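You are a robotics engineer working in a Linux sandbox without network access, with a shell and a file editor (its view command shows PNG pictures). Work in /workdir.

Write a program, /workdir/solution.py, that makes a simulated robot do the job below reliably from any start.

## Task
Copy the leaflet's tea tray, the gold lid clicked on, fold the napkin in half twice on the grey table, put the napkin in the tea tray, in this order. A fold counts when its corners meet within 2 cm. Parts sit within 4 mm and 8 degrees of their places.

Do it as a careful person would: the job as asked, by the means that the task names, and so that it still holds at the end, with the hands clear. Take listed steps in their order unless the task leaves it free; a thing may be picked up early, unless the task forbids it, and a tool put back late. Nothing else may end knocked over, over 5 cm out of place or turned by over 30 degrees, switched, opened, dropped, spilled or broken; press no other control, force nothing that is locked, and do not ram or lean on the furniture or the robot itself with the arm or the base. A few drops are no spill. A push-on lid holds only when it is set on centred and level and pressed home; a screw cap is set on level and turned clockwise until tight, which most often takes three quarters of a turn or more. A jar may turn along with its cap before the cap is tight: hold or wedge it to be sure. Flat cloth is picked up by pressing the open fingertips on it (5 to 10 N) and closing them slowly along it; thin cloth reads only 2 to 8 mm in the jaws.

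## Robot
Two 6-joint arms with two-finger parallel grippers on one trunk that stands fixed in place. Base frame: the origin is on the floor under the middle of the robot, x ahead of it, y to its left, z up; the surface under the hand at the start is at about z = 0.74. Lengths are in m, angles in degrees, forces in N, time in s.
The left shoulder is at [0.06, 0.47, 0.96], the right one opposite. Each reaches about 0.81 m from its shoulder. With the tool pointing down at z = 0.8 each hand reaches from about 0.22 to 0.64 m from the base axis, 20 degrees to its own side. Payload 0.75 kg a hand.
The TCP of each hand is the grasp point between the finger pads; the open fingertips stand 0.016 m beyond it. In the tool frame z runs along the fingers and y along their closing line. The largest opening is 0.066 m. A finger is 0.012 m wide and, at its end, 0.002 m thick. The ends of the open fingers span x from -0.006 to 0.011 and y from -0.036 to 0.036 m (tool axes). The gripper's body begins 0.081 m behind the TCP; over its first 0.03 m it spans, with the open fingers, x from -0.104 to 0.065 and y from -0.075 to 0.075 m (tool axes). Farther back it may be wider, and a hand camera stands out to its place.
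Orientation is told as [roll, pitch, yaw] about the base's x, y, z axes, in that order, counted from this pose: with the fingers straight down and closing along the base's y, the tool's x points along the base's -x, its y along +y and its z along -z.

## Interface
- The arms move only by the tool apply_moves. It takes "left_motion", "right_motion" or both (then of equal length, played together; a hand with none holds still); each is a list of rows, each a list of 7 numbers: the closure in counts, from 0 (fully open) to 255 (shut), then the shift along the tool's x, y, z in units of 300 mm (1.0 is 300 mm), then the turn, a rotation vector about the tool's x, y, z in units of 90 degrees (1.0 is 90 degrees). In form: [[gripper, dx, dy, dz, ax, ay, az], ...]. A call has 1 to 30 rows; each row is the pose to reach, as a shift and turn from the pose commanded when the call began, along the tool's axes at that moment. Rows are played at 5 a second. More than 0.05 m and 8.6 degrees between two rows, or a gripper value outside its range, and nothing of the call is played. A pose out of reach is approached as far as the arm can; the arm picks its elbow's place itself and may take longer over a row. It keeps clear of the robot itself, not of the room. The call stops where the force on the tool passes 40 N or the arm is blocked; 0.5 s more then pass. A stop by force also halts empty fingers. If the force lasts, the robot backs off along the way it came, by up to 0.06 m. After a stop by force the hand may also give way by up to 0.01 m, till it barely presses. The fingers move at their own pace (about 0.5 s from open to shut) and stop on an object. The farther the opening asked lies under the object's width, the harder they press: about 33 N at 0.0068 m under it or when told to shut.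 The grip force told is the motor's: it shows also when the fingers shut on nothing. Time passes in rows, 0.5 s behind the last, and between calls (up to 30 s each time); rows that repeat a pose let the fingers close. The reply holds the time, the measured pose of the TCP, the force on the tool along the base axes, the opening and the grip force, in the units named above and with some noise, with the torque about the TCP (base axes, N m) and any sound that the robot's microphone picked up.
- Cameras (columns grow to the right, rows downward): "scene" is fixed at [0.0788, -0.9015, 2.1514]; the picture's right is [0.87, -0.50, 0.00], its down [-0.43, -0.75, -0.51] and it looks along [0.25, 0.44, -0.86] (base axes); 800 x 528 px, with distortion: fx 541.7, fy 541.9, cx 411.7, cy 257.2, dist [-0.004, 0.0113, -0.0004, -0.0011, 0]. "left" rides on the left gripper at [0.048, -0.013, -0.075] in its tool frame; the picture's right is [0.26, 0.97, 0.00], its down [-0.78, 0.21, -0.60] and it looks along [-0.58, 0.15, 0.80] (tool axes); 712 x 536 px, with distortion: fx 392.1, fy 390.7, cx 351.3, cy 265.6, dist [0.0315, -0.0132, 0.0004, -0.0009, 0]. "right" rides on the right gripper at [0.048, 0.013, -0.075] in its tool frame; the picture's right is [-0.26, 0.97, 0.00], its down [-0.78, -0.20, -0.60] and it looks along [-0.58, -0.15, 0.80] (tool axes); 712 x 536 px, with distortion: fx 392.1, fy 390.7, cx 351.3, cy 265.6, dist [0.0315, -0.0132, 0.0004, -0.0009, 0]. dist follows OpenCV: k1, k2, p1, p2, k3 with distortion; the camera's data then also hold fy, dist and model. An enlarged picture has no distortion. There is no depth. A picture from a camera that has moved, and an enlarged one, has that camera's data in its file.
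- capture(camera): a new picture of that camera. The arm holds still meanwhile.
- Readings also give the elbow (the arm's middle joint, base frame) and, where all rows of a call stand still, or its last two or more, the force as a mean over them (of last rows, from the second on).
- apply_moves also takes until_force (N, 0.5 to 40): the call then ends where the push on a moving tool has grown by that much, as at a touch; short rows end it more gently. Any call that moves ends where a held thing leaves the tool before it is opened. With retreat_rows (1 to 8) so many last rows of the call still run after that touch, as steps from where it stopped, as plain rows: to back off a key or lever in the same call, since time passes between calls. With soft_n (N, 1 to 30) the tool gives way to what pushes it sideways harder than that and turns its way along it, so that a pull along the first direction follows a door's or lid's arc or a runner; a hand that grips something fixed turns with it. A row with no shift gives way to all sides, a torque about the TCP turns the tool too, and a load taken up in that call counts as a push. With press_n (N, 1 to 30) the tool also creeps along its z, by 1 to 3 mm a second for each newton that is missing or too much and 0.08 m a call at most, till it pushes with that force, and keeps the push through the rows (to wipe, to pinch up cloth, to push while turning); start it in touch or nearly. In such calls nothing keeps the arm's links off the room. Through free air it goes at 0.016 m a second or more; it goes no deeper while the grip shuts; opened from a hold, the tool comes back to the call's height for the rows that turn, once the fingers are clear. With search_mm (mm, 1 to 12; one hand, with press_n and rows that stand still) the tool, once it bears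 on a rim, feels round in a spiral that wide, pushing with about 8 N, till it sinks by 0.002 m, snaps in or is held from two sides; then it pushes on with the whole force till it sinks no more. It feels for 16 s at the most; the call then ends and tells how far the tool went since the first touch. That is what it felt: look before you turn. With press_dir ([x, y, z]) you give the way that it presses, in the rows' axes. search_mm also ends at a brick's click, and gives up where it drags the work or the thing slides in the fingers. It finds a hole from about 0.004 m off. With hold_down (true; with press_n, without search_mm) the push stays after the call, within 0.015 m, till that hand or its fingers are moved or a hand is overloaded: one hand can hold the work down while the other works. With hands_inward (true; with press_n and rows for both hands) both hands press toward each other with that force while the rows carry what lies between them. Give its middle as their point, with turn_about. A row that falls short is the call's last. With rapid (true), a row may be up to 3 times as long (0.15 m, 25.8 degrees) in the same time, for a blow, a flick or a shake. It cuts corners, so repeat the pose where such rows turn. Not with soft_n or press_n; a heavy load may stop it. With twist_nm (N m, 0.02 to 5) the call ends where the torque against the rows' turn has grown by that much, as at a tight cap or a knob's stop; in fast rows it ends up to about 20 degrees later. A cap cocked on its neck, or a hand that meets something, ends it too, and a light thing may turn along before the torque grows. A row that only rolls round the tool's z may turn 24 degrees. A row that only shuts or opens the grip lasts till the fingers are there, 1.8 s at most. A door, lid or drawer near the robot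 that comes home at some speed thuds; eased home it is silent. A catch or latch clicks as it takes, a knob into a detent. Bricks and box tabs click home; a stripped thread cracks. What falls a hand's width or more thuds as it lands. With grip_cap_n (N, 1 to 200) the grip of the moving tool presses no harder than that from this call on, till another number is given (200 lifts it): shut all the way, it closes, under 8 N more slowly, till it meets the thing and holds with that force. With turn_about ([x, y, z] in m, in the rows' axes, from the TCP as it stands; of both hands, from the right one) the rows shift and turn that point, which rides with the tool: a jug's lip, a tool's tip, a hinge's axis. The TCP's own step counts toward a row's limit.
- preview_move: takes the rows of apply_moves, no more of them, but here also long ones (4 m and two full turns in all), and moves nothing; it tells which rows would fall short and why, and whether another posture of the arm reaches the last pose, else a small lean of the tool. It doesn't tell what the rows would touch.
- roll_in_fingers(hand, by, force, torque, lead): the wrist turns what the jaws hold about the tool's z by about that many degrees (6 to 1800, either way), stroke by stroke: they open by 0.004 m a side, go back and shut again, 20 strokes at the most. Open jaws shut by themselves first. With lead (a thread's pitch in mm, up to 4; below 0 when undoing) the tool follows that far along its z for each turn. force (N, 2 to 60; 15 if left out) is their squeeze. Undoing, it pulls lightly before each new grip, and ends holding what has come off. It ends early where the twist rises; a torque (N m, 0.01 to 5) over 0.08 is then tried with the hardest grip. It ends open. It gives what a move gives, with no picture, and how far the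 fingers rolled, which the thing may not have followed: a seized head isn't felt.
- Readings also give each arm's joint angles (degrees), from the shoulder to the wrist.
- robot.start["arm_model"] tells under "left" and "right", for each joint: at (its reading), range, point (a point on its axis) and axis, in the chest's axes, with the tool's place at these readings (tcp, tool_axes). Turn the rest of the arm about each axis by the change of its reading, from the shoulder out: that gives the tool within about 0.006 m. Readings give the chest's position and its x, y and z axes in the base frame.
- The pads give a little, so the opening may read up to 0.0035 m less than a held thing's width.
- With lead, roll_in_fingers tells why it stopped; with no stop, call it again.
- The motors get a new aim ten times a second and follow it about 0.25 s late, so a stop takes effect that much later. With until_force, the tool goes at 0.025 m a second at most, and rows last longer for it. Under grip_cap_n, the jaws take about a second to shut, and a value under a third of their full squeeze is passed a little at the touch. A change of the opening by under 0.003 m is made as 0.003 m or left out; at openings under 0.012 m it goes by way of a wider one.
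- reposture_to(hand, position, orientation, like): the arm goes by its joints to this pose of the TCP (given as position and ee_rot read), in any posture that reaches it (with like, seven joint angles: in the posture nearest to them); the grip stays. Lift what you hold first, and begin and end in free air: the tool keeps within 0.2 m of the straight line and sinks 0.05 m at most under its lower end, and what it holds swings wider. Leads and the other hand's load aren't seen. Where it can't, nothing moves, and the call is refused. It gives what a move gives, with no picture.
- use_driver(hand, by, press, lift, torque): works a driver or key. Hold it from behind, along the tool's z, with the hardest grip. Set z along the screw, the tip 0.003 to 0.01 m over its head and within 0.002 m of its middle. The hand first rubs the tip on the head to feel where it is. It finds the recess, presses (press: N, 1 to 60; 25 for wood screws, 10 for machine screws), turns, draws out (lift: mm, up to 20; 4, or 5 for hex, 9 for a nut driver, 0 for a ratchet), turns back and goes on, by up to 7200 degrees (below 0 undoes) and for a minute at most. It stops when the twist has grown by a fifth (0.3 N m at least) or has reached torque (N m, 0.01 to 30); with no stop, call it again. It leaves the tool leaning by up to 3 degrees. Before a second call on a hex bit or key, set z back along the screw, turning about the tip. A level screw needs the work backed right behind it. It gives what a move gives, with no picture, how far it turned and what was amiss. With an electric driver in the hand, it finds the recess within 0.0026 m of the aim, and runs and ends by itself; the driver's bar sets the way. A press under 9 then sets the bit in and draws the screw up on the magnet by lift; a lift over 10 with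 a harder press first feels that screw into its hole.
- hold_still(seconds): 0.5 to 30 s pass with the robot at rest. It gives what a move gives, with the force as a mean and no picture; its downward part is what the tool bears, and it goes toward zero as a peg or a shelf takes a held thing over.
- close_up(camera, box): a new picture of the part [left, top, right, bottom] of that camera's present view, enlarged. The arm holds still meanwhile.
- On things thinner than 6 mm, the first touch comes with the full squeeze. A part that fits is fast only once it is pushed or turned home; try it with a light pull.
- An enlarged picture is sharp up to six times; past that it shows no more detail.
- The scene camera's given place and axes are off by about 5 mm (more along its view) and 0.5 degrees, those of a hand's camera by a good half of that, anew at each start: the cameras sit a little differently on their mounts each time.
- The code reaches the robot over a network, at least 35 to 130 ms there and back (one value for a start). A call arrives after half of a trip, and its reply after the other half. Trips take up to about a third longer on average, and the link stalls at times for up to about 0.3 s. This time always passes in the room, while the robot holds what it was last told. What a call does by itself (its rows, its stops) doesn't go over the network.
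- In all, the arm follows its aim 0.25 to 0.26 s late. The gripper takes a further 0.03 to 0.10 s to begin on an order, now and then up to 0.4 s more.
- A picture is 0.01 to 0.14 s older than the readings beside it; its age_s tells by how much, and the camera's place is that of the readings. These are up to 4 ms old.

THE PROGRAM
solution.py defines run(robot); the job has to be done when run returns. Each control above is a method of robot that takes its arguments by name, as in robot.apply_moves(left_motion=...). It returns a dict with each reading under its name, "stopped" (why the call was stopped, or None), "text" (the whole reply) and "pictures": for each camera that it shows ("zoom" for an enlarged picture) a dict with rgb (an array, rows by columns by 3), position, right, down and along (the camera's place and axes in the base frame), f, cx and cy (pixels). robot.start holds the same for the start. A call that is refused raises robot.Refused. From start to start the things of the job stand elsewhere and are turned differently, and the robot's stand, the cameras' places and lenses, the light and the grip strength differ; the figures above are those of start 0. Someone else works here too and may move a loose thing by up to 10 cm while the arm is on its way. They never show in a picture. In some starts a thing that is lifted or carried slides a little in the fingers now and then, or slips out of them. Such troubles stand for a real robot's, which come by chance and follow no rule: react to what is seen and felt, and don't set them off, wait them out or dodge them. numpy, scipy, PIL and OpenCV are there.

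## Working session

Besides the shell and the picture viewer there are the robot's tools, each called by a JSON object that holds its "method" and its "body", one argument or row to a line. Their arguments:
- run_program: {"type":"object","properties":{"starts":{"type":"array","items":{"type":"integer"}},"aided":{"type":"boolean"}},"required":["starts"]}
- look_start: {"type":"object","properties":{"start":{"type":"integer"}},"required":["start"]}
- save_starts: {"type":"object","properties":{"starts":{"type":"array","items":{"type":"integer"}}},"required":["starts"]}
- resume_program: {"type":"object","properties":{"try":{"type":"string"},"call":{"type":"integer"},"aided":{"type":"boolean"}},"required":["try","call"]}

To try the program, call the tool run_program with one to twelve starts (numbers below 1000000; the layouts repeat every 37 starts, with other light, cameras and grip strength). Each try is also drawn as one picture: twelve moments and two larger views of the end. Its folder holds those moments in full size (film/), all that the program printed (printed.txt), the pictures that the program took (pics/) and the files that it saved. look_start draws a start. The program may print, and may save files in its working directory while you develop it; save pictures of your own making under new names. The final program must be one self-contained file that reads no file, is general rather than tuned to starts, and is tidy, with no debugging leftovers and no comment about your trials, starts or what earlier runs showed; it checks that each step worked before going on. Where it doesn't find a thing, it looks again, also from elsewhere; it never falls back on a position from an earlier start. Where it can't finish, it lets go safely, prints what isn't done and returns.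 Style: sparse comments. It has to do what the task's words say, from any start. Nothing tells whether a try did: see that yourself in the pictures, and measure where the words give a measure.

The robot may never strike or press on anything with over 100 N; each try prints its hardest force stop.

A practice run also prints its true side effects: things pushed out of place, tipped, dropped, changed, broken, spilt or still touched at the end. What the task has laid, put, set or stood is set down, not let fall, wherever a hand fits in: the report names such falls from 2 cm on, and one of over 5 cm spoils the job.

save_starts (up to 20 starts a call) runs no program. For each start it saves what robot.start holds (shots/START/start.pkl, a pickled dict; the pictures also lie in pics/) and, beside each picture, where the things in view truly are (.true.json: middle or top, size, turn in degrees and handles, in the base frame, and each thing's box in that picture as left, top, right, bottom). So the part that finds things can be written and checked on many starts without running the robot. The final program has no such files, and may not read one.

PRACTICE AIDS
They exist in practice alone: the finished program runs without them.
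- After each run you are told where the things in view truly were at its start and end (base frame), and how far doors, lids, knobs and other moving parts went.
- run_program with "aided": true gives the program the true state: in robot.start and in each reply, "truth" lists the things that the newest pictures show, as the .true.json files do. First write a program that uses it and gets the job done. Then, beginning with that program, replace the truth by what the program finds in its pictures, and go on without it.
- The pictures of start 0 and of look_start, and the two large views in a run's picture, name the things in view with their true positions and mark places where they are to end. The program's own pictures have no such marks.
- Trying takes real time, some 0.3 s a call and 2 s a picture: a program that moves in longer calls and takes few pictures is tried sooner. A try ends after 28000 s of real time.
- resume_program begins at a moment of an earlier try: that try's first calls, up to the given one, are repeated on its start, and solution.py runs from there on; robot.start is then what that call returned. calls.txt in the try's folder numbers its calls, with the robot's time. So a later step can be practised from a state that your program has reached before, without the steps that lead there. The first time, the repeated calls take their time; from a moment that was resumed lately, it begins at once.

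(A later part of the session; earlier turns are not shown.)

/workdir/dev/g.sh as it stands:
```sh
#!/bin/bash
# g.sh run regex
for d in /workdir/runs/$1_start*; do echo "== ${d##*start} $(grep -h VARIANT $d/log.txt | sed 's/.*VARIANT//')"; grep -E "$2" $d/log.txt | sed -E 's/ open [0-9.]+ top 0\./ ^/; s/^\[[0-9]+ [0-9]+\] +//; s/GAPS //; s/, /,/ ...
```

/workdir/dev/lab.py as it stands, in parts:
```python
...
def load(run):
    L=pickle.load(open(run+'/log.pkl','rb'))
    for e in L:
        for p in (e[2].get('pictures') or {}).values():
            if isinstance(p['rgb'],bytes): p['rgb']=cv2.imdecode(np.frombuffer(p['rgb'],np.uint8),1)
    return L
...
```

View /workdir/dev/n088.jpg

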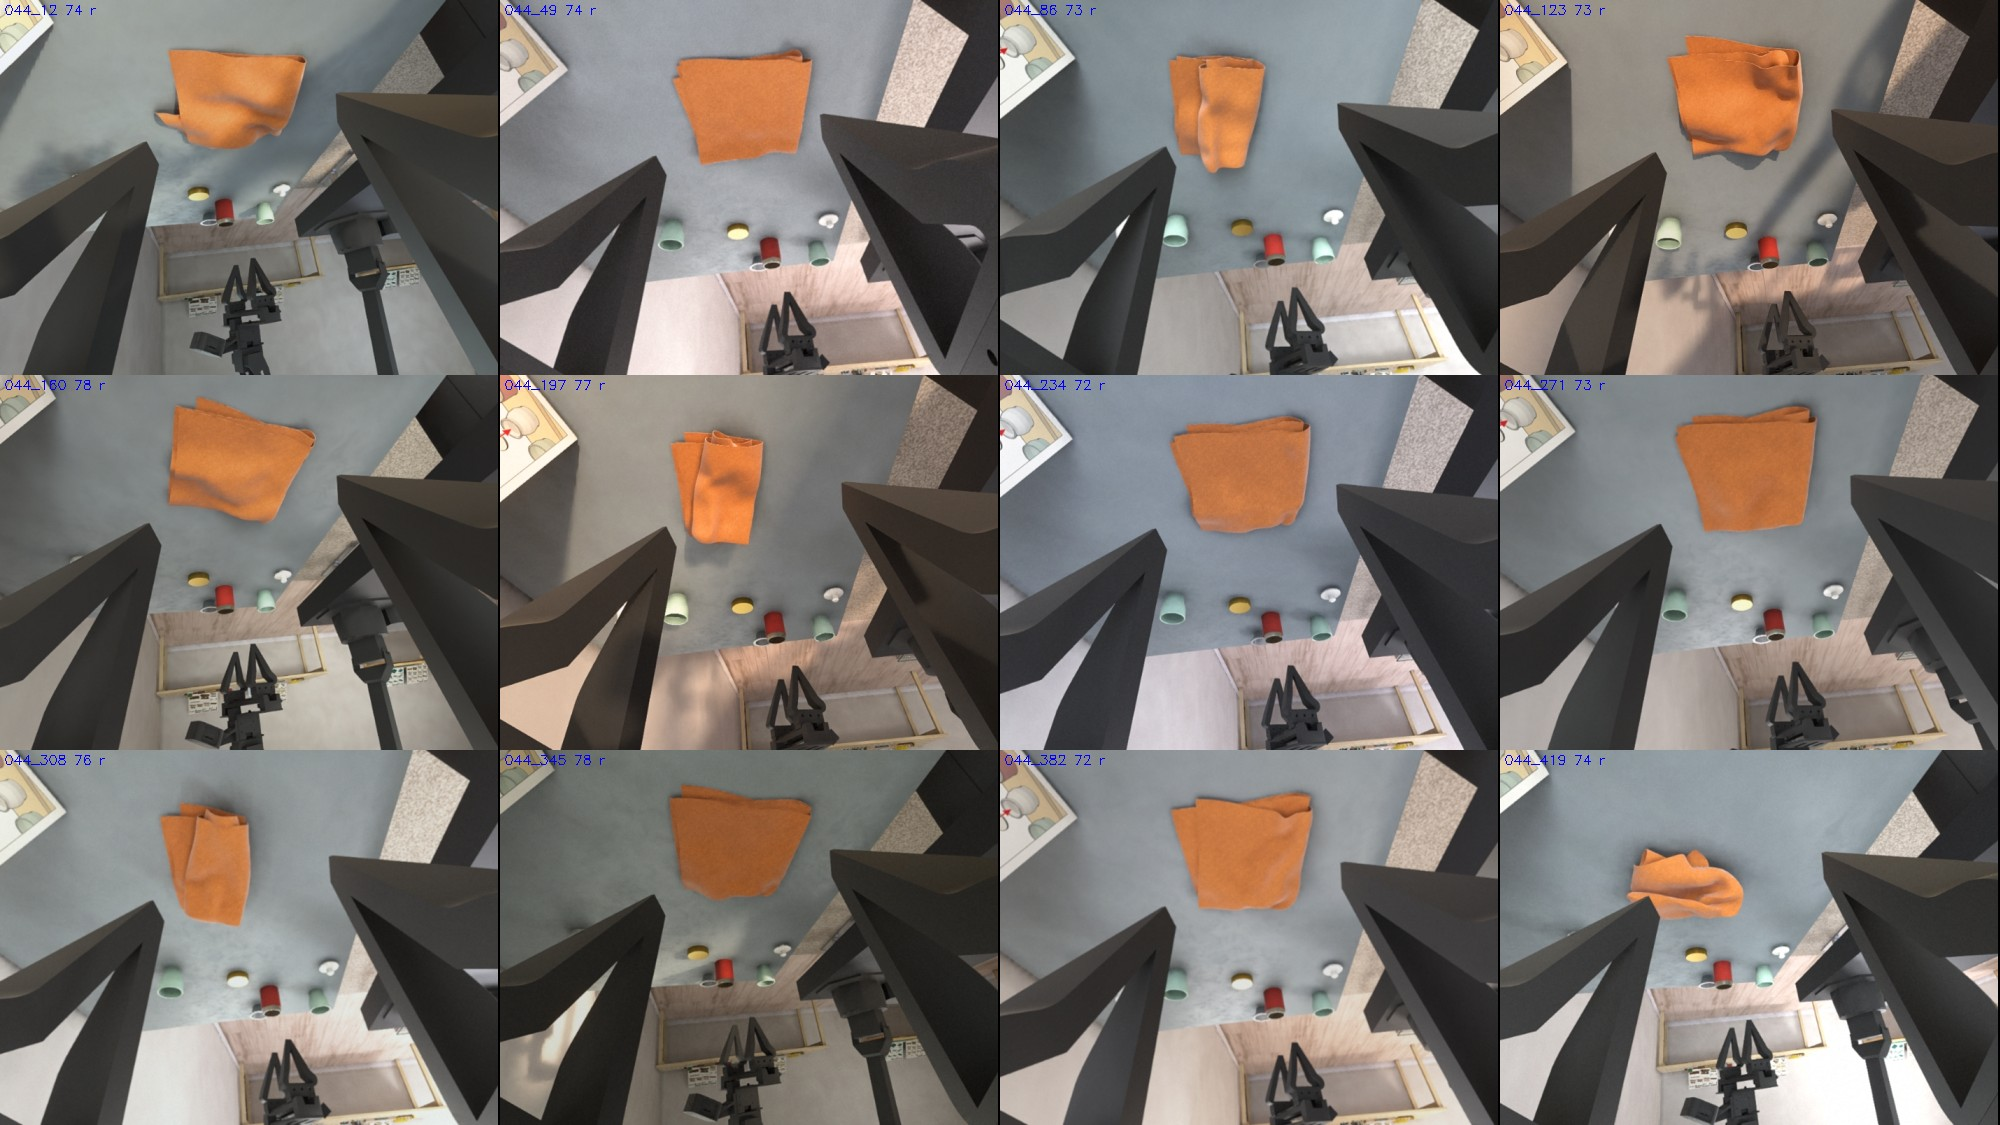

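```bash
cd /workdir && python - <<'EOF'
import pickle
s=pickle.load(open('shots/12/start.pkl','rb'))
for j in s['arm_model']['left']['joints'] if 'joints' in s['arm_model']['left'] else s['arm_model']['left']: print(j if isinstance(j,str) else (j['at'],j['range']))
print({k:(v if k!='joints' else '') for k,v in s['arm_model']['left'].items()} if isinstance(s['arm_model']['left'],dict) else '')
EOF
grep -h "SHORT left" runs/044_start160/log.txt | cut -c1-300; dev/g.sh 044 "2 pinched|pressed" 110; dev/g.sh 043 "2 pinched|pressed" 110
```

```text
at
range
point
axis
slides
tcp
tool_axes
{'at': [25.05, -9.33, 0.0, 98.83, -0.05, 91.57, 24.89], 'range': [[-175.0, 175.0], [-104.0, 70.0], [0.0, 0.0], [2.0, 178.0], [-175.0, 175.0], [-105.0, 126.0], [-175.0, 175.0]], 'point': [[0.06, 0.47, -0.048], [0.06, 0.47, 0.0], [0.06, 0.47, 0.0], [0.0692, 0.4657, 0.3057], [0.2503, 0.381, 0.3074], [0.3409, 0.3387, 0.3083], [0.3392, 0.3396, 0.2036]], 'axis': [[0.0, 0.0, -1.0], [0.4235, 0.9059, 0.0], [0.0, 0.0, 0.0], [0.4235, 0.9059, 0.0], [-0.9059, 0.4234, -0.0088], [0.4234, 0.9059, 0.0008], [0.0165, -0.0086, 0.9998]], 'slides': [False, False, False, False, False, False, False], 'tcp': [0.3377, 0.3404, 0.1086], 'tool_axes': [[-0.9999, 0.002, 0.0157], [0.0022, 1.0, 0.0086], [-0.0157, 0.0086, -0.9998]]}
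[67 146]    call 67 SHORT left hand out of reach, approached as far as the arm can: row 6 (row 6: joint 6 at its end (1 is at the shoulder); short by 0.036 m and 6.0 degrees)
[69 147]    call 69 SHORT left hand out of reach, approached as far as the arm can: row 2 (row 2: joint 6 at its end (1 is at the shoulder); short by 0.006 m and 1.0 degrees)
== 12  (10, 0, 0, 18, 90)
pressed [[0,-0.8],[0.3,1.9]]
2 pinched [[0,-11,0],[1,0,-1],[-4,-298,1],[-3,-287,0]] ^767
== 123  (10, 0, -1.5, 24, 60)
pressed [[0.8,-0.3],[1,2.3]]
2 pinched [[1,-9,-1],[3,-4,0],[-5,-301,-1],[-3,-296,0]] ^77
== 160  (28, 0, -1.5, 18, 90)
pressed [[0.5,-0.5],[1.3,3.5]]
2 pinched [[5,-6,0],[3,-5,0],[-20,-303,0],[-22,-302,0]] ^774
== 197  (42, 0, -1.5, 24, 90)
pressed [[0.7,-0.9],[1,2.5]]
2 pinched [[5,-8,0],[4,-7,0],[-11,-304,0],[-12,-303,0]] ^771
== 234  (10, 15, 0, 24, 90)
pressed [[0.5,-0.3],[0.8,1.9]]
2 pinched [[2,-4,-1],[5,-6,0],[-19,-299,-1],[-16,-301,0]] ^767
== 271  (28, 15, 0, 18, 60)
pressed [[1.7,-1.5],[1.3,2.9]]
2 pinched [[5,-2,-1],[5,-7,0],[-15,-298,-1],[-15,-303,0]] ^768
== 308  (42, 15, 0, 24, 60)
pressed [[1.8,-0.9],[1.4,4.7]]
2 pinched [[6,-4,0],[3,-2,0],[-17,-304,0],[-20,-302,0]] ^765
== 345  (10, 15, -1.5, 18, 60)
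pressed [[-0.8,0.6],[0.7,3.7]]
2 pinched [[8,-4,0],[4,-5,0],[-8,-303,0],[-12,-304,0]] ^77
== 382  (28, 15, -1.5, 24, 90)
pressed [[0.3,-0.2],[0.8,3.9]]
2 pinched [[9,1,0],[5,-8,-1],[-9,-295,1],[-13,-304,0]] ^773
== 419  (42, 15, -1.5, 18, 90)
pressed [[0.3,0.5],[0.7,2.3]]
2 pinched [[-3,-13,0],[0,-4,-1],[0,-308,1],[3,-299,0]] ^769
== 49  (28, 0, 0, 24, 60)
pressed [[0.2,-0.3],[0.8,2.7]]
2 pinched [[1,-6,-1],[8,-9,0],[-19,-291,-1],[-12,-294,0]] ^772
== 86  (42, 0, 0, 18, 60)
pressed [[0.9,-1.5],[1.1,3.7]]
2 pinched [[3,-4,0],[6,-7,0],[-16,-300,0],[-13,-303,0]] ^777
== 12  (12, 0, 30, 0, 5)
pressed [[0.6,-0.8],[1.1,2.5]]
2 pinched [[6,-3,0],[3,-6,0],[-9,-301,0],[-12,-304,0]] ^77
== 123  (16, 0, 10, 18, 8)
pressed [[0.2,0.4],[1.2,3.4]]
2 pinched [[-1,-7,0],[4,-9,-1],[-46,-317,1],[-41,-319,0]] ^77
== 160  (12, -2, 30, 0, 3)
pressed [[-0.2,-0.9],[1,2.9]]
2 pinched [[3,-7,-1],[2,-4,0],[-11,-305,-1],[-12,-302,0]] ^769
== 197  (12, -2, 10, 12, 3)
pressed [[1.2,-0.9],[1.7,3.8]]
2 pinched [[6,-4,0],[3,-4,0],[-3,-304,0],[-6,-304,0]] ^763
== 234  (16, -2, 30, 0, 5)
pressed [[-0.1,0.1],[1.1,2.8]]
2 pinched [[51,18,0],[9,-1,0],[-18,-303,0],[-60,-322,0]] ^773
== 271  (16, -2, 10, 18, 5)
pressed [[0.5,-0.3],[0.8,4.6]]
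2 pinched [[7,-2,0],[11,-17,0],[-16,-295,0],[-12,-310,0]] ^782
== 308  (12, 2, 30, 0, 8)
pressed [[1,-1.9],[0.9,1.5]]
2 pinched [[4,-6,0],[12,-18,0],[-9,-289,0],[-1,-301,0]] ^775
== 345  (12, 2, 10, 18, 8)
pressed [[-0.3,0.6],[0.6,4]]
2 pinched [[4,-5,0],[3,-2,0],[-20,-305,0],[-21,-302,0]] ^773
== 382  (16, 2, 30, 0, 3)
pressed [[0.4,-0.2],[1.2,4.5]]
2 pinched [[4,-4,0],[5,-6,0],[-29,-299,0],[-28,-301,0]] ^768
== 419  (16, 2, 10, 12, 3)
pressed [[1.4,-1.7],[0.8,2.1]]
2 pinched [[66,25,0],[9,4,0],[16,-290,0],[-41,-311,0]] ^777
== 49  (12, 0, 10, 12, 5)
pressed [[0.1,-0.6],[0.6,3.5]]
2 pinched [[3,-7,0],[4,-7,0],[-21,-302,0],[-20,-302,0]] ^771
== 86  (16, 0, 30, 0, 8)
pressed [[0.1,-1.4],[1,1.6]]
2 pinched [[1,-7,-1],[6,-9,0],[-48,-318,-1],[-43,-320,0]] ^78
```

```bash
cd /workdir; cat dev/t_k2.py; cat dev/util.py
```

```text
V={}
class N5(Napkin):
    def fold_once(self, poses, crease, y):
        half = norm(self.left.tips() - self.right.tips()) / 2 + 0.0015
        self.lift(self.arms, 0.02)
        glide([{arm: arm.tilted(at(arm.tips(), TABLE_Z + 0.187), poses[arm][1], X) for arm in self.arms}], 0.012)

        def pose(ahead, height, tilt=0.0):
            up = {arm: max(V['tilt1'] * arm.outward, 0) * min(height / 0.15, 1) for arm in self.arms}
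            return {arm: arm.tilted(np.array([crease - 0.215 + ahead, y + arm.outward * half, self.floor[arm] + height + up[arm]]),
                                    about_y(np.radians(tilt)) @ hand_axes(-90 * arm.outward, 14), -X) for arm in self.arms}

        way = np.array([(0, 0.165), (0.085, 0.151), (0.125, 0.122), (0.17, 0.072), (0.215, 0.014)])
        glide([pose(0, 0.185), pose(*way[0])], 0.012)
        run = np.r_[0, np.cumsum(norm(np.diff(way, axis=0)))]
        marks = np.r_[np.linspace(0, run[-1] - 0.012, 1 + int(np.ceil((run[-1] - 0.012) / 0.04)))[1:], run[-1] - 0.003, run[-1]]
        stops = [pose(np.interp(s, run, way[:, 0]), np.interp(s, run, way[:, 1]), 8 * max(2 * s / run[-1] - 1, 0)) for s in marks]
        send({arm: arm.aims_for([arm.drawn_in(tips - axes @ PINCH, axes) for tips, axes in (stop[arm] for stop in stops)]) for arm in self.arms}, rapid=True)
        send({arm: [arm.aim] for arm in self.arms}, [0.018])
        glide([pose(0.239, 0.018, 8), pose(0.243, 0.04)], 0.008)
        for arm in self.arms:
            arm.open_to(FULL_OPENING)
            arm.resync()

    def together(self, tips, axes, wish=0):
        for angle in sorted(range(-60, 61), key=lambda a: abs(a - wish)):
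            poses = {arm: (tips[arm], turn(np.radians([angle, 0, 0])) @ axes[arm]) for arm in self.arms}
            if all(arm.reaches(p - a @ PINCH, a, 0.004) for arm, (p, a) in poses.items()):
                self.tilt = angle
                return poses
        raise Trouble('no tilt')

    def strip(self, mid):
        o = self.look_at(self.right, mid + box_corners((-.086, -.172), (.086, -.02)), 30, Outline(self.bench.tray)); self.bench.park(self.right)
        self.look_at(self.left, mid + box_corners((-.086, -.02), (.086, .172)), 0, o)
        c = o.corners(); along = unit(c[2] + c[3] - c[0] - c[1]); across = turned(along, -90)
        rel = o.rim - c.mean(0); a, b = rel @ across, rel @ along
        def middle(side):
            edge = np.median(a[(abs(b) < 0.03) & (a * side > 0)])
            ends = b[abs(a - edge + side * 0.028) < 0.008]
            LOG('  length', side, round(np.ptp(ends) * 1000))
            return c.mean(0) + edge * across + (ends.max() + ends.min()) / 2 * along
        near, far = middle(-1), middle(1)
        LOG('  bulge', round(((c[0] + c[3]) / 2 - near) @ across * 1000, 1), 'crease', round(((c[1] + c[2]) / 2 - far) @ across * 1000, 1), 'width', round((far - near) @ across * 1000), 'skew', round((far - near) @ along * 1000, 1))
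        return c, near, far, along, across

    def insets(self, arm):
        view = arm.look()
        place, axes = view.tool
        corners = [place + axes @ [0.0086, side * (view.opening / 2 + 0.001), 0.015] for side in (-1, 1)]
        return [edge_beyond(view, corner[:2], unit(axes[:2, 0]), corner[2], 0.007) for corner in corners]

    def fold_again(self, c, near, far, along, across):
        L, R = self.left, self.right
        hd = heading_of(across)
        poses = {L: (far - V['li'] * across + V['dl'] * along, hand_axes(hd, 6)), R: (near + (V['in'] + 0.0022) * across + V['dr'] * along, hand_axes(hd + 2, 40))}
        self.approach(poses, 0.053, 0.025)
        d = edge_beyond(R.look(), near, -across, self.floor[R], 0.02); LOG('  edge seen', d and round(d * 1000, 1))
        poses[R] = poses[R][0] - (d or 0) * across, poses[R][1]
        forces = {R: 7, L: 9}
        self.touch_down(poses, forces)
        LOG('  inset', ' '.join(str(e and round(float(e) * 1000, 1)) for e in self.insets(R)))
        LOG('  pressed', [((a.tips()[:2] - poses[a][0]) * 1000).round(1).tolist() for a in self.arms])
        self.work_jaws(forces, 0)
        R.look(); GAPS('2 pinched'); LOG('  open', [arm.read('opening') for arm in self.arms], [((a.tips()[:2] - poses[a][0]) * 1000).round(1).tolist() for a in self.arms])
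        half = norm(L.tips() - R.tips()) / 2 + V['t2']; mid = np.array([R.tips()[0] + half, (L.tips() + R.tips())[1] / 2])
        self.lift(self.arms, 0.02)

        def pose(centre, height, angle=90, share=0.0):
            u, poses = at(turned(X, angle), 0), {}
            for arm, lean, tilt in ((L, 6, V['lt']), (R, 40, V['rt'])):
                tips = at(centre, self.floor[arm] + height) + arm.outward * half * u
                poses[arm] = arm.tilted(tips, turn(-np.radians(share * tilt) * u) @ hand_axes(angle, lean), turned(X, angle - 90))
            self.tilt = [round(np.degrees(np.arcsin(poses[arm][1][2, 1]))) for arm in self.arms]
            return poses
        glide([pose(mid, 0.05, hd), pose(mid + [0, 0.01], 0.12, hd), pose(mid + [0, 0.02], 0.19, hd)], 0.012)
        R.look(); GAPS('2 hang0'); LOG('  open', [arm.read('opening') for arm in self.arms], self.tilt)
        end, h = np.array([V['end'], V['yc']]), V['h']
        start = end + 0.215 * X
        over = np.array([0.45, V['yc']])
        glide([pose(mid + [0, 0.02] + s * (over - mid - [0, 0.02]), 0.195, hd + s * (90 - hd)) for s in np.arange(1, 10) / 9], 0.012)
        way = np.array([(0, 0.166), (0.075, 0.152), (0.115, 0.125), (0.16, 0.075), (0.215, h)])
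        glide([pose(start, 0.19, 90, 1), pose(start, 0.166, 90, 1)], 0.012); t0 = self.tilt
        for arm in self.arms:
            arm.resync()
        ZOOM(at(start, .85), .12); GAPS('2 hang1')
        run = np.r_[0, np.cumsum(norm(np.diff(way, axis=0)))]
        marks = np.r_[np.linspace(0, run[-1] - 0.012, 1 + int(np.ceil((run[-1] - 0.012) / 0.045)))[1:], run[-1] - 0.003, run[-1]]
        stops = [pose(start - X * np.interp(s, run, way[:, 0]), np.interp(s, run, way[:, 1]), 90, 1) for s in marks]
        send({arm: arm.aims_for([arm.drawn_in(tips - ax @ PINCH, ax) for tips, ax in (stop[arm] for stop in stops)]) for arm in self.arms}, rapid=True)
        ZOOM(at(end + 0.08 * X, .75), .12); GAPS('2 laid'); LOG('  tilts', t0, self.tilt)
        glide([pose(end + 0.004 * X, 0.009, 90, 1)], 0.004)
        self.base = (L.tips() + R.tips())[:2] / 2
        send({arm: [arm.aim] for arm in self.arms}, [0.024])
        glide([{arm: (arm.tips() - 0.04 * unit(arm.pose()[1][:, 2] * [1, 0, 1]), arm.pose()[1]) for arm in self.arms}], 0.008)
        for arm in self.arms:
            arm.open_to(FULL_OPENING)
            arm.resync()
        glide([{arm: (arm.tips() + [0, 0.05 * arm.outward, 0.07], arm.pose()[1]) for arm in self.arms}], 0.025)
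        for arm in self.arms:
            self.bench.park(arm)
        return end + 0.065 * X

    @staticmethod
    def work_jaws(forces, opening, still=(0, 0), pace=0.0052, extra=0.002):
        for _ in range(5):
            start = max(arm.read("opening") for arm in forces)
            end = max(opening, 0.014)
            widths = np.r_[np.linspace(start, end, 2 + int(abs(start - end) / pace)) if abs(start - end) > 0.004 else [], opening]
            shifts = (start - np.r_[widths[1:], opening]) / 2 + extra * np.sign(start - opening)
            poses = {arm: forward(arm.side, arm.aim) for arm in forces}
            plans = {arm: [inverse(arm.side, place + shift * at(still, 0), axes) for shift in shifts] for arm, (place, axes) in poses.items()}
            if not send(plans, widths)["stopped"]:
                break
            for arm in forces:
                arm.open_to(min(other.read("opening") for other in forces))
            press(forces)
        for arm in forces:
            arm.open_to(opening)

    def put_in_tray(self, outline):
        arm, tray, corners = self.right, self.bench.tray, outline.corners()
        opening = V['stand'] + 0.038
        point = np.array([self.base[0] + V['stand'] - opening / 2, (corners[0, 1] + corners[3, 1]) / 2])
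        LOG('  crease from base', ((corners[[0, 3]] - self.base) * 1000).round().tolist())

        def held(tips, angle, roll):
            for lean in range(int(angle / 5), 40, 2):
                axes = turn(np.radians(roll) * at(turned(X, -angle), 0)) @ hand_axes(-angle, -lean)
                if arm.reaches(tips - axes @ PINCH, axes, 0.005) and arm.span(tips + 0.04 * UP - axes @ PINCH, axes) < REACH - 0.005:
                    break
            self.lean = lean
            return {arm: arm.tilted(tips, axes, turned(Y, -angle))}
        poses = {arm: (point, held(at(point, CLOTH_Z), 90, 2)[arm][1])}; LOG('  lean', self.lean)
        self.bench.travel(arm, (at(point - 0.08 * Y, 0.85), hand_axes(0)))
        self.approach(poses, opening, 0.045)
        arm.look()
        self.touch_down({arm: poses[arm]}, {arm: V['F']})
        arm.look(); inner = arm.tips()[:2] + X * arm.read('opening') / 2
        self.work_jaws({arm: V['F']}, 0, X, extra=V['extra'])
        LOG('PINCH 3', arm.read('opening'), 'inner moved', ((arm.tips()[:2] + X * arm.read('opening') / 2 - inner) * 1000).round(1)); arm.look(); GAPS('3 pinched')
        self.lift([arm], 0.02)
        basin = tray.place + tray.axes @ at(BASIN.mean(0), 0)
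        self.lift([arm], V['H'] - 0.002, -0.01 * X)
        ZOOM(at(point, .75), .14); GAPS('3 lifted'); LOG('  open', arm.read('opening'))
        start, end = arm.tips(), basin + [0.012, -0.085, 0]
        stops = []
        for s in np.arange(0.02, start[1] - end[1] - 0.04, 0.02):
            angle = 2 * np.degrees(np.arctan(np.exp(-s / V['ell'])))
            stops.append(held(np.array([start[0] - 0.02 * np.sin(min(s / 0.2, 1) * np.pi) + (end[0] - start[0]) * min(s / 0.25, 1), start[1] - s, basin[2] + V['H']]), angle, 5))
        glide(stops[:9], 0.011)
        ZOOM(at(arm.tips(), .75), .16); GAPS('3 turned')
        glide(stops[9:] + [held(end + [0, 0, 0.02], 0, 15)], 0.011)
        arm.look(); GAPS('3 laid')
        arm.set_opening(0.018)
        glide([held(end + [0, -0.025, 0.03], 0, 15), held(end + [0, -0.035, 0.08], 0, 15)], 0.008)
        arm.open_to(FULL_OPENING)
        self.bench.travel(arm, self.bench.view_pose(arm, at(end + [0, 0.07, 0], 0.75), 0.24, -20)); arm.resync()
        arm.look(); GAPS('IN TRAY'); LOG('SPREAD END', SPREAD())

def main(robot):
    global GAPS,NAP,ZOOM,SPREAD,OWN
    def OWN(): return own(robot)
    def GAPS(tag): gaps(robot,tag)
    def NAP(): nap(robot,'  ')
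    def ZOOM(p,h): zoom_at(robot,p,h)
    def SPREAD(): return spread(robot)
    k=variant(robot)
    row=[(10,0,0,18,90),(28,0,0,24,60),(42,0,0,18,60),(10,0,-1.5,24,60),(28,0,-1.5,18,90),(42,0,-1.5,24,90),(10,15,0,24,90),(28,15,0,18,60),(42,15,0,24,60),(10,15,-1.5,18,60),(28,15,-1.5,24,90),(42,15,-1.5,18,90)][k]
    V.update(li=.016,dl=.002,dr=.001,F=9,H=.033,tilt1=0,end=.38,yc=.065,h=.016,lt=row[0],rt=row[1],t2=row[2]/1000,stand=row[3]/1000,ell=row[4]/1000,extra=.003); V['in']=.011; LOG('VARIANT',row)
    b=prepare(robot); N=N5(b); R,L=b.right,b.left
    c=N.survey([(.45,.1),(.45,-.1)]).corners() if own(robot) is None else own(robot)[[1,2,3,0],:2]
    N.fold_once(N.pinch_midline(c),.445,.05); N.withdraw(); mid=np.array([.385,.05])
    if hasattr(robot,'nap') and isinstance(robot.nap,np.ndarray): rect(mid,.086,.1715)
    st=N.strip(mid); GAPS('FOLD 1')
    mid=N.fold_again(*st)
    if hasattr(robot,'nap') and isinstance(robot.nap,np.ndarray): rect(mid,.086,.086)
    o=N.look_at(R,mid+box_corners((-.1,-.1),(.1,.1)),60,Outline(b.tray)); GAPS('FOLD 2'); LOG('SPREAD',spread(robot))
    ZOOM(at(mid,.75),.12)
    N.put_in_tray(o)

def truth(robot,name): return [t for t in robot.truth if t['name']==name]
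def zoom_at(robot,P,half):
    p=robot.start['pictures']['scene']; q=np.array([p['right'],p['down'],p['along']])@(np.array(P)-p['position'])
    c=q[:2]/q[2]*p['f']+[p['cx'],p['cy']]; h=max(half/q[2]*p['f'],44)
    c=np.clip(c,[1.5*h,h],[800-1.5*h,528-h])
    return robot.close_up(camera='scene',box=[int(c[0]-1.5*h),int(c[1]-h),int(c[0]+1.5*h),int(c[1]+h)])
def say(A,tag): LOG(tag,A.side,'tips',np.round((A.pose()[0]+A.pose()[1]@PINCH)*1000).tolist(),'open',A.read('opening'),'F',A.read('wrist_force'),'roll %.1f'%np.degrees(A.pose()[1][2,1]))
def nap(robot,tag):
    t=truth(robot,'napkin')
    if t: LOG(tag,(np.array(t[0]['own_corners'])*1000).astype(int).tolist(),t[0].get('lies_open'),t[0].get('top_z'),{k:v for k,v in t[0].items() if k not in('name','centre','corners','own_corners','lies_open','top_z','box')})
def prepare(robot):
    b=Bench(robot); robot.bench=b; b.begin()
    b.park(b.right)
    for pt,sw in (((.38,-.12),-10),):
        b.travel(b.left,b.view_pose(b.left,at(pt,.74),.33,sw)); v=b.left.look(); f=v.fit_tray(b.tray.place,b.tray.axes,[.012,.012,.006,.02,.02,.03])
        if f.share>.48 and f.count>80: b.tray.seen(v,f); b.calibrate()
        LOG('left sees tray',round(f.share,2),f.count)
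    return b
LAYOUTS={0: [0.337, 0.706, 0.357, -0.218], 1: [0.383, 0.282, 0.285, -0.044], 2: [0.38, 0.452, 0.287, -0.018], 3: [0.279, 0.757, 0.284, -0.046], 4: [0.343, 0.239, 0.342, -0.083], 5: [0.309, 0.173, 0.34, -0.089], 6: [0.373, 0.188, 0.339, -0.097], 7: [0.354, 0.223, 0.284, -0.049], 8: [0.399, 0.237, 0.283, -0.051], 9: [0.244, 0.777, 0.283, -0.054], 10: [0.37, 0.194, 0.347, -0.059], 11: [0.317, 0.157, 0.268, -0.109], 12: [0.338, 0.34, 0.348, -0.044], 13: [0.395, 0.221, 0.348, -0.051], 14: [0.339, 0.701, 0.418, -0.235], 15: [0.345, 0.694, 0.267, -0.111], 16: [0.341, 0.7, 0.318, -0.153], 17: [0.318, 0.726, 0.333, -0.118], 18: [0.359, 0.214, 0.285, -0.041], 19: [0.46, 0.352, 0.339, -0.098], 20: [0.416, 0.328, 0.287, -0.024], 21: [0.352, 0.274, 0.346, -0.061], 22: [0.334, 0.252, 0.337, -0.104], 23: [0.359, 0.213, 0.344, -0.078], 24: [0.406, 0.316, 0.349, -0.041], 25: [0.398, 0.306, 0.35, -0.033], 26: [0.377, 0.179, 0.333, -0.116], 27: [0.365, 0.204, 0.33, -0.127], 28: [0.372, 0.191, 0.267, -0.111], 29: [0.357, 0.217, 0.344, -0.072], 30: [0.334, 0.253, 0.339, -0.095], 31: [0.381, 0.17, 0.324, -0.141], 32: [0.392, 0.359, 0.347, -0.054], 33: [0.343, 0.694, 0.392, -0.244], 34: [0.359, 0.288, 0.287, -0.028], 35: [0.286, 0.752, 0.279, -0.074], 36: [0.364, 0.205, 0.274, -0.091]}
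def which(robot): return min(LAYOUTS,key=lambda i:norm(np.array(robot.start['left_position'][:2]+robot.start['right_position'][:2])-LAYOUTS[i]))
def tips(arm): p,a=arm.pose(); return p+a@PINCH
def go(arms,stops,step=.02):
    now={a:(tips(a),a.pose()[1]) for a in arms}; poses={a:[] for a in arms}
    for k,stop in enumerate(stops):
        rot={a:turn_vector(stop[a][1]@now[a][1].T) for a in arms}
        n=int(max(max(norm(stop[a][0]-now[a][0])/step,np.degrees(norm(rot[a]))/4) for a in arms))+1
        sh=np.arange(1,n+1)/n
        if k==len(stops)-1: sh=np.r_[sh[:-1],1-.4/n,1-.1/n,1]
        for a in arms:
            for s in sh:
                ax=turn(s*rot[a])@now[a][1]; p=now[a][0]+s*(stop[a][0]-now[a][0])-ax@PINCH
                if not a.reaches(p,ax): LOG('   out of reach',a.side,(p*1000).round(),round(a.span(p,ax),3),np.degrees(inverse(a.side,p,ax)).round())
                poses[a].append(a.drawn_in(p,ax))
        now=stop
    return play({a:a.aims_for(poses[a]) for a in arms})
def corners_from(N,arm,cs,mid):
    o=Outline(N.bench); o.add(arm.look()); out=[]
    for c in cs:
        near=o.rim[norm(o.rim-c)<.05]; f=None
        if len(near):
            f=near[np.argmax(near@(c-mid))]
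            if norm(f-c)>.04 or np.any(norm(o.unseen-f)<.008): f=None
        LOG('  corner',None if f is None else ((f-c)*1000).round()); out.append(c if f is None else f)
    return np.array(out)
def gaps(robot,tag):
    t=truth(robot,'napkin')
    if t and 'own_corners' in t[0]:
        k=np.array(t[0]['own_corners'])*1000; LOG(tag,'GAPS',[(k[j]-k[i]).round().astype(int).tolist() for i,j in((0,3),(1,2),(0,1),(3,2))],'open',t[0].get('lies_open'),'top',t[0].get('top_z'))
def pinch(robot,P,AX,op,force,shift=None):
    arms=list(P)
    for a in arms: a.open_to(op)
    go(arms,[{a:(at(P[a],CLOTH_Z+.03),AX[a]) for a in arms},{a:(at(P[a],CLOTH_Z+.009),AX[a]) for a in arms}],.015)
    for a in arms: a.settle(at(P[a],CLOTH_Z+.008)-AX[a]@PINCH,AX[a],.002,2); say(a,'over')
    rows={}
    for a in arms:
        rows[a.side+'_motion']=[[float(a.grip+(255-a.grip)*t),*(AX[a].T@(np.zeros(3) if shift is None else shift)*t/.3).tolist(),0,0,0] for t in np.r_[[0]*8,np.linspace(0,1,14),1,1,1]]; a.grip=255.
    arms[0].note(robot.apply_moves(**rows,press_n=force,press_dir=unit(sum(AX[a].T@-UP for a in arms)).round(3).tolist()))
    for a in arms: a.guess_aim(); say(a,'pinched')
    go(arms,[{a:(at(P[a]+(0 if shift is None else shift[:2]),CLOTH_Z+.025),AX[a]) for a in arms}],.008)
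    for a in arms: a.resync(); say(a,'lifted')
def release(arms):
    for w in (.012,.025,.04,.055):
        for a in arms: a.open_to(w)
        play({a:[a.aim] for a in arms})
SCENES={12:(-0.3769,1.0848),49:(0.3934,-0.9767),86:(-0.6427,0.8131),123:(0.0127,-1.225),160:(-0.4568,0.7088),197:(0.0865,-1.0333),234:(0.0844,-0.0973),271:(0.0328,0.0136)}
def which12(robot):
    if 'scene' not in robot.start['pictures']: return 49
    return min(SCENES,key=lambda i:norm(np.array(robot.start['pictures']['scene']['position'][:2])-SCENES[i]))
def own(robot):
    t=truth(robot,'napkin'); return np.array(t[0]['own_corners']) if t and 'own_corners' in t[0] else None
def tilted(a,T,ax,d):
    """axes tilted about the hand line as little as reach needs"""
    n=np.cross(UP,at(d,0))
    for t in sorted(range(-60,61,3),key=abs):
        r=turn(n*np.radians(t))@ax
        if a.reaches(T-r@PINCH,r,.004):
            if t: LOG("   tilted",a.side,t)
            return T,r
    return T,ax

LEN=.343
def squeeze(robot,arms,A,D,w0,w1,force,still=7,rows=14,rollto=0.,sh=.5):
    """press and change the opening from w0 to w1; the finger on the +D side stays"""
    pd=unit(sum(A[a].T@-UP for a in arms)).round(3).tolist(); n=np.cross(UP,D); t0=0
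    for _ in range(4):
        ts=np.r_[[t0]*still,np.linspace(t0,1,max(int(rows*(1-t0)),2)),1,1]
        ang=lambda t:np.radians(rollto)*min(2*t,1)
        R={a.side+'_motion':[[float(255*(1-(w0+(w1-w0)*t)/.066)),*(A[a].T@D*(w0-w1)*sh*(t-t0)/.3).tolist(),*(A[a].T@-n*(ang(t)-ang(t0))/(np.pi/2)).tolist()] for t in ts] for a in arms}
        r=arms[0].note(robot.apply_moves(**R,press_n=force,press_dir=pd))
        if 'out of reach' in r['text']: LOG('   SHORT',[l for l in r['text'].split('\n') if 'out of reach' in l])
        if not r['stopped']: break
        t0=ts[min(int(r['stopped'].split('row ')[1].split()[0]),len(ts))-1]; still=2
    for a in arms: a.open_to(w1); a.guess_aim()
def pinch4(robot,E,AX,d,e,op,force,roll=0.,rollto=0.,sh=.5):
    arms=list(E); D=at(d,0); n=np.cross(UP,D)
    A={a:turn(-n*np.radians(roll))@AX[a] for a in arms}
    P={a:E[a]+d*(e+op/2) for a in arms}
    for a in arms: a.open_to(op)
    go(arms,[{a:(at(P[a],CLOTH_Z+.025),A[a]) for a in arms},{a:(at(P[a],CLOTH_Z+.011),A[a]) for a in arms}],.015)
    for a in arms: a.settle(at(P[a],CLOTH_Z+.010)-A[a]@PINCH,A[a],.0015,2)
    squeeze(robot,arms,A,D,op,0,force,rollto=rollto,sh=sh)
    info={a:'d %d z %d roll %.1f'%(1000*(tips(a)[:2]-E[a])@d,1000*tips(a)[2],np.degrees(np.arcsin(a.pose()[1][2,1]*np.sign(a.pose()[1][:,1]@D)))) for a in arms}
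    T={a:tips(a)[:2] for a in arms}
    go(arms,[{a:(at(T[a],CLOTH_Z+.02),AX[a]) for a in arms}],.008)
    for a in arms: a.resync()
    go(arms,[{a:(at(T[a]+.015*d,CLOTH_Z+.06),AX[a]) for a in arms}],.012)
    for a in arms:
        a.look(); k=own(robot); t=tips(a)
        rel=[] if k is None else [[int(1000*(c-t)@D),int(1000*(c-t)@n),int(1000*(c-t)[2])] for c in k if norm((c-t)[:2])<.11]
        LOG('PINCH',a.side,'e %.0f roll %.1f+%.0f op %.0f F %.0f |'%(e*1000,roll,rollto,op*1000,force),info[a],'| open',a.read('opening'),rel)
    return T
def unpinch(robot,T,AX,d,op,force,mode='press',tilt=15):
    arms=list(T); D=at(d,0); n=np.cross(UP,D); lean=lambda a,t:turn(n*np.radians(t))@AX[a]
    go(arms,[{a:(at(T[a]-.006*d,CLOTH_Z+.032),lean(a,tilt)) for a in arms}],.01)
    if mode=='press':
        go(arms,[{a:(at(T[a]-.002*d,CLOTH_Z+.018),lean(a,tilt)) for a in arms},{a:(at(T[a],CLOTH_Z+.008),AX[a]) for a in arms}],.008)
        for a in arms: a.look()
        nap(robot,'  down')
        squeeze(robot,arms,AX,D,0,op,force,still=5,rows=10)
    else:
        for a in arms: a.look()
        for a in arms: a.open_to(.066)
        play({a:[a.aim] for a in arms})
    for a in arms: a.look(); say(a,'  unpinched')
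    nap(robot,'  unpinched')
    go(arms,[{a:(at(tips(a),CLOTH_Z+.04),AX[a]) for a in arms}],.012)
    for a in arms: a.open_to(.066); a.resync()
def zlay(robot,N,arms,off,AX,O,d,g,tag,side=.02):
    D=at(d,0); n=np.cross(UP,D)[:2]; hang=LEN-g; base={a:O+off[a]*n for a in arms}
    def pose(s,z): return {a:tilted(a,at(base[a]+s*d,.74+z),AX[a],d) for a in arms}
    go(arms,[pose(-.015,hang+.025)],.015)
    arms[0].look(); nap(robot,tag+' hang')
    go(arms,[pose(.02,hang+.003),pose(.06,hang-.025),pose(.125,hang-.095)],.012)
    low={}
    for a in arms:
        s=np.sign(off[a]); want=base[a]+s*side*n
        o=Outline(N.bench); o.add(arms[a is arms[0]].look()); near=o.rim[norm(o.rim-want)<.06]
        f=near[np.argmax(near@(s*n-d))] if len(near) else want
        un=bool(len(o.unseen) and np.any(norm(o.unseen-f)<.006))
        LOG('  low corner',a.side,(f*1000).round(),'off',((f-want)*1000).round(),'unseen',un); low[a]=want if un else f
    nap(robot,tag+' look')
    go(arms,[pose(LEN/2+.035,hang-LEN/2-.012)],.012)
    w=unit(low[arms[1]]-low[arms[0]])*np.sign(off[arms[1]]); m=(low[arms[0]]+low[arms[1]])/2
    base={a:m+off[a]*w for a in arms}; H=LEN/2-g; d=np.array([w[1],-w[0]])
    go(arms,[pose(g+H*.7,H*.8),pose(g+H*.3,H*.55)],.012)
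    return {a:base[a]+g*d for a in arms},d
SC12={12: (-0.3769, 1.0848), 49: (0.3934, -0.9767), 86: (-0.6427, 0.8131), 123: (0.0127, -1.225), 160: (-0.4568, 0.7088), 197: (0.0865, -1.0333), 234: (0.0844, -0.0973), 271: (0.0328, 0.0136), 308: (0.1175, -0.895), 345: (0.2874, -0.9891), 382: (0.1424, -0.6385), 419: (-0.1519, -0.9445)}
def variant(robot):
    if 'KK' in globals(): return KK
    p=robot.start['pictures'].get('scene',{'position':[0,0]})['position'][:2]; v=list(SC12.values())
    return min(range(len(v)),key=lambda i:norm(np.subtract(p,v[i])))
def spread(robot):
    k=own(robot); return None if k is None else int(1000*norm(k[:,None]-k).max())
```

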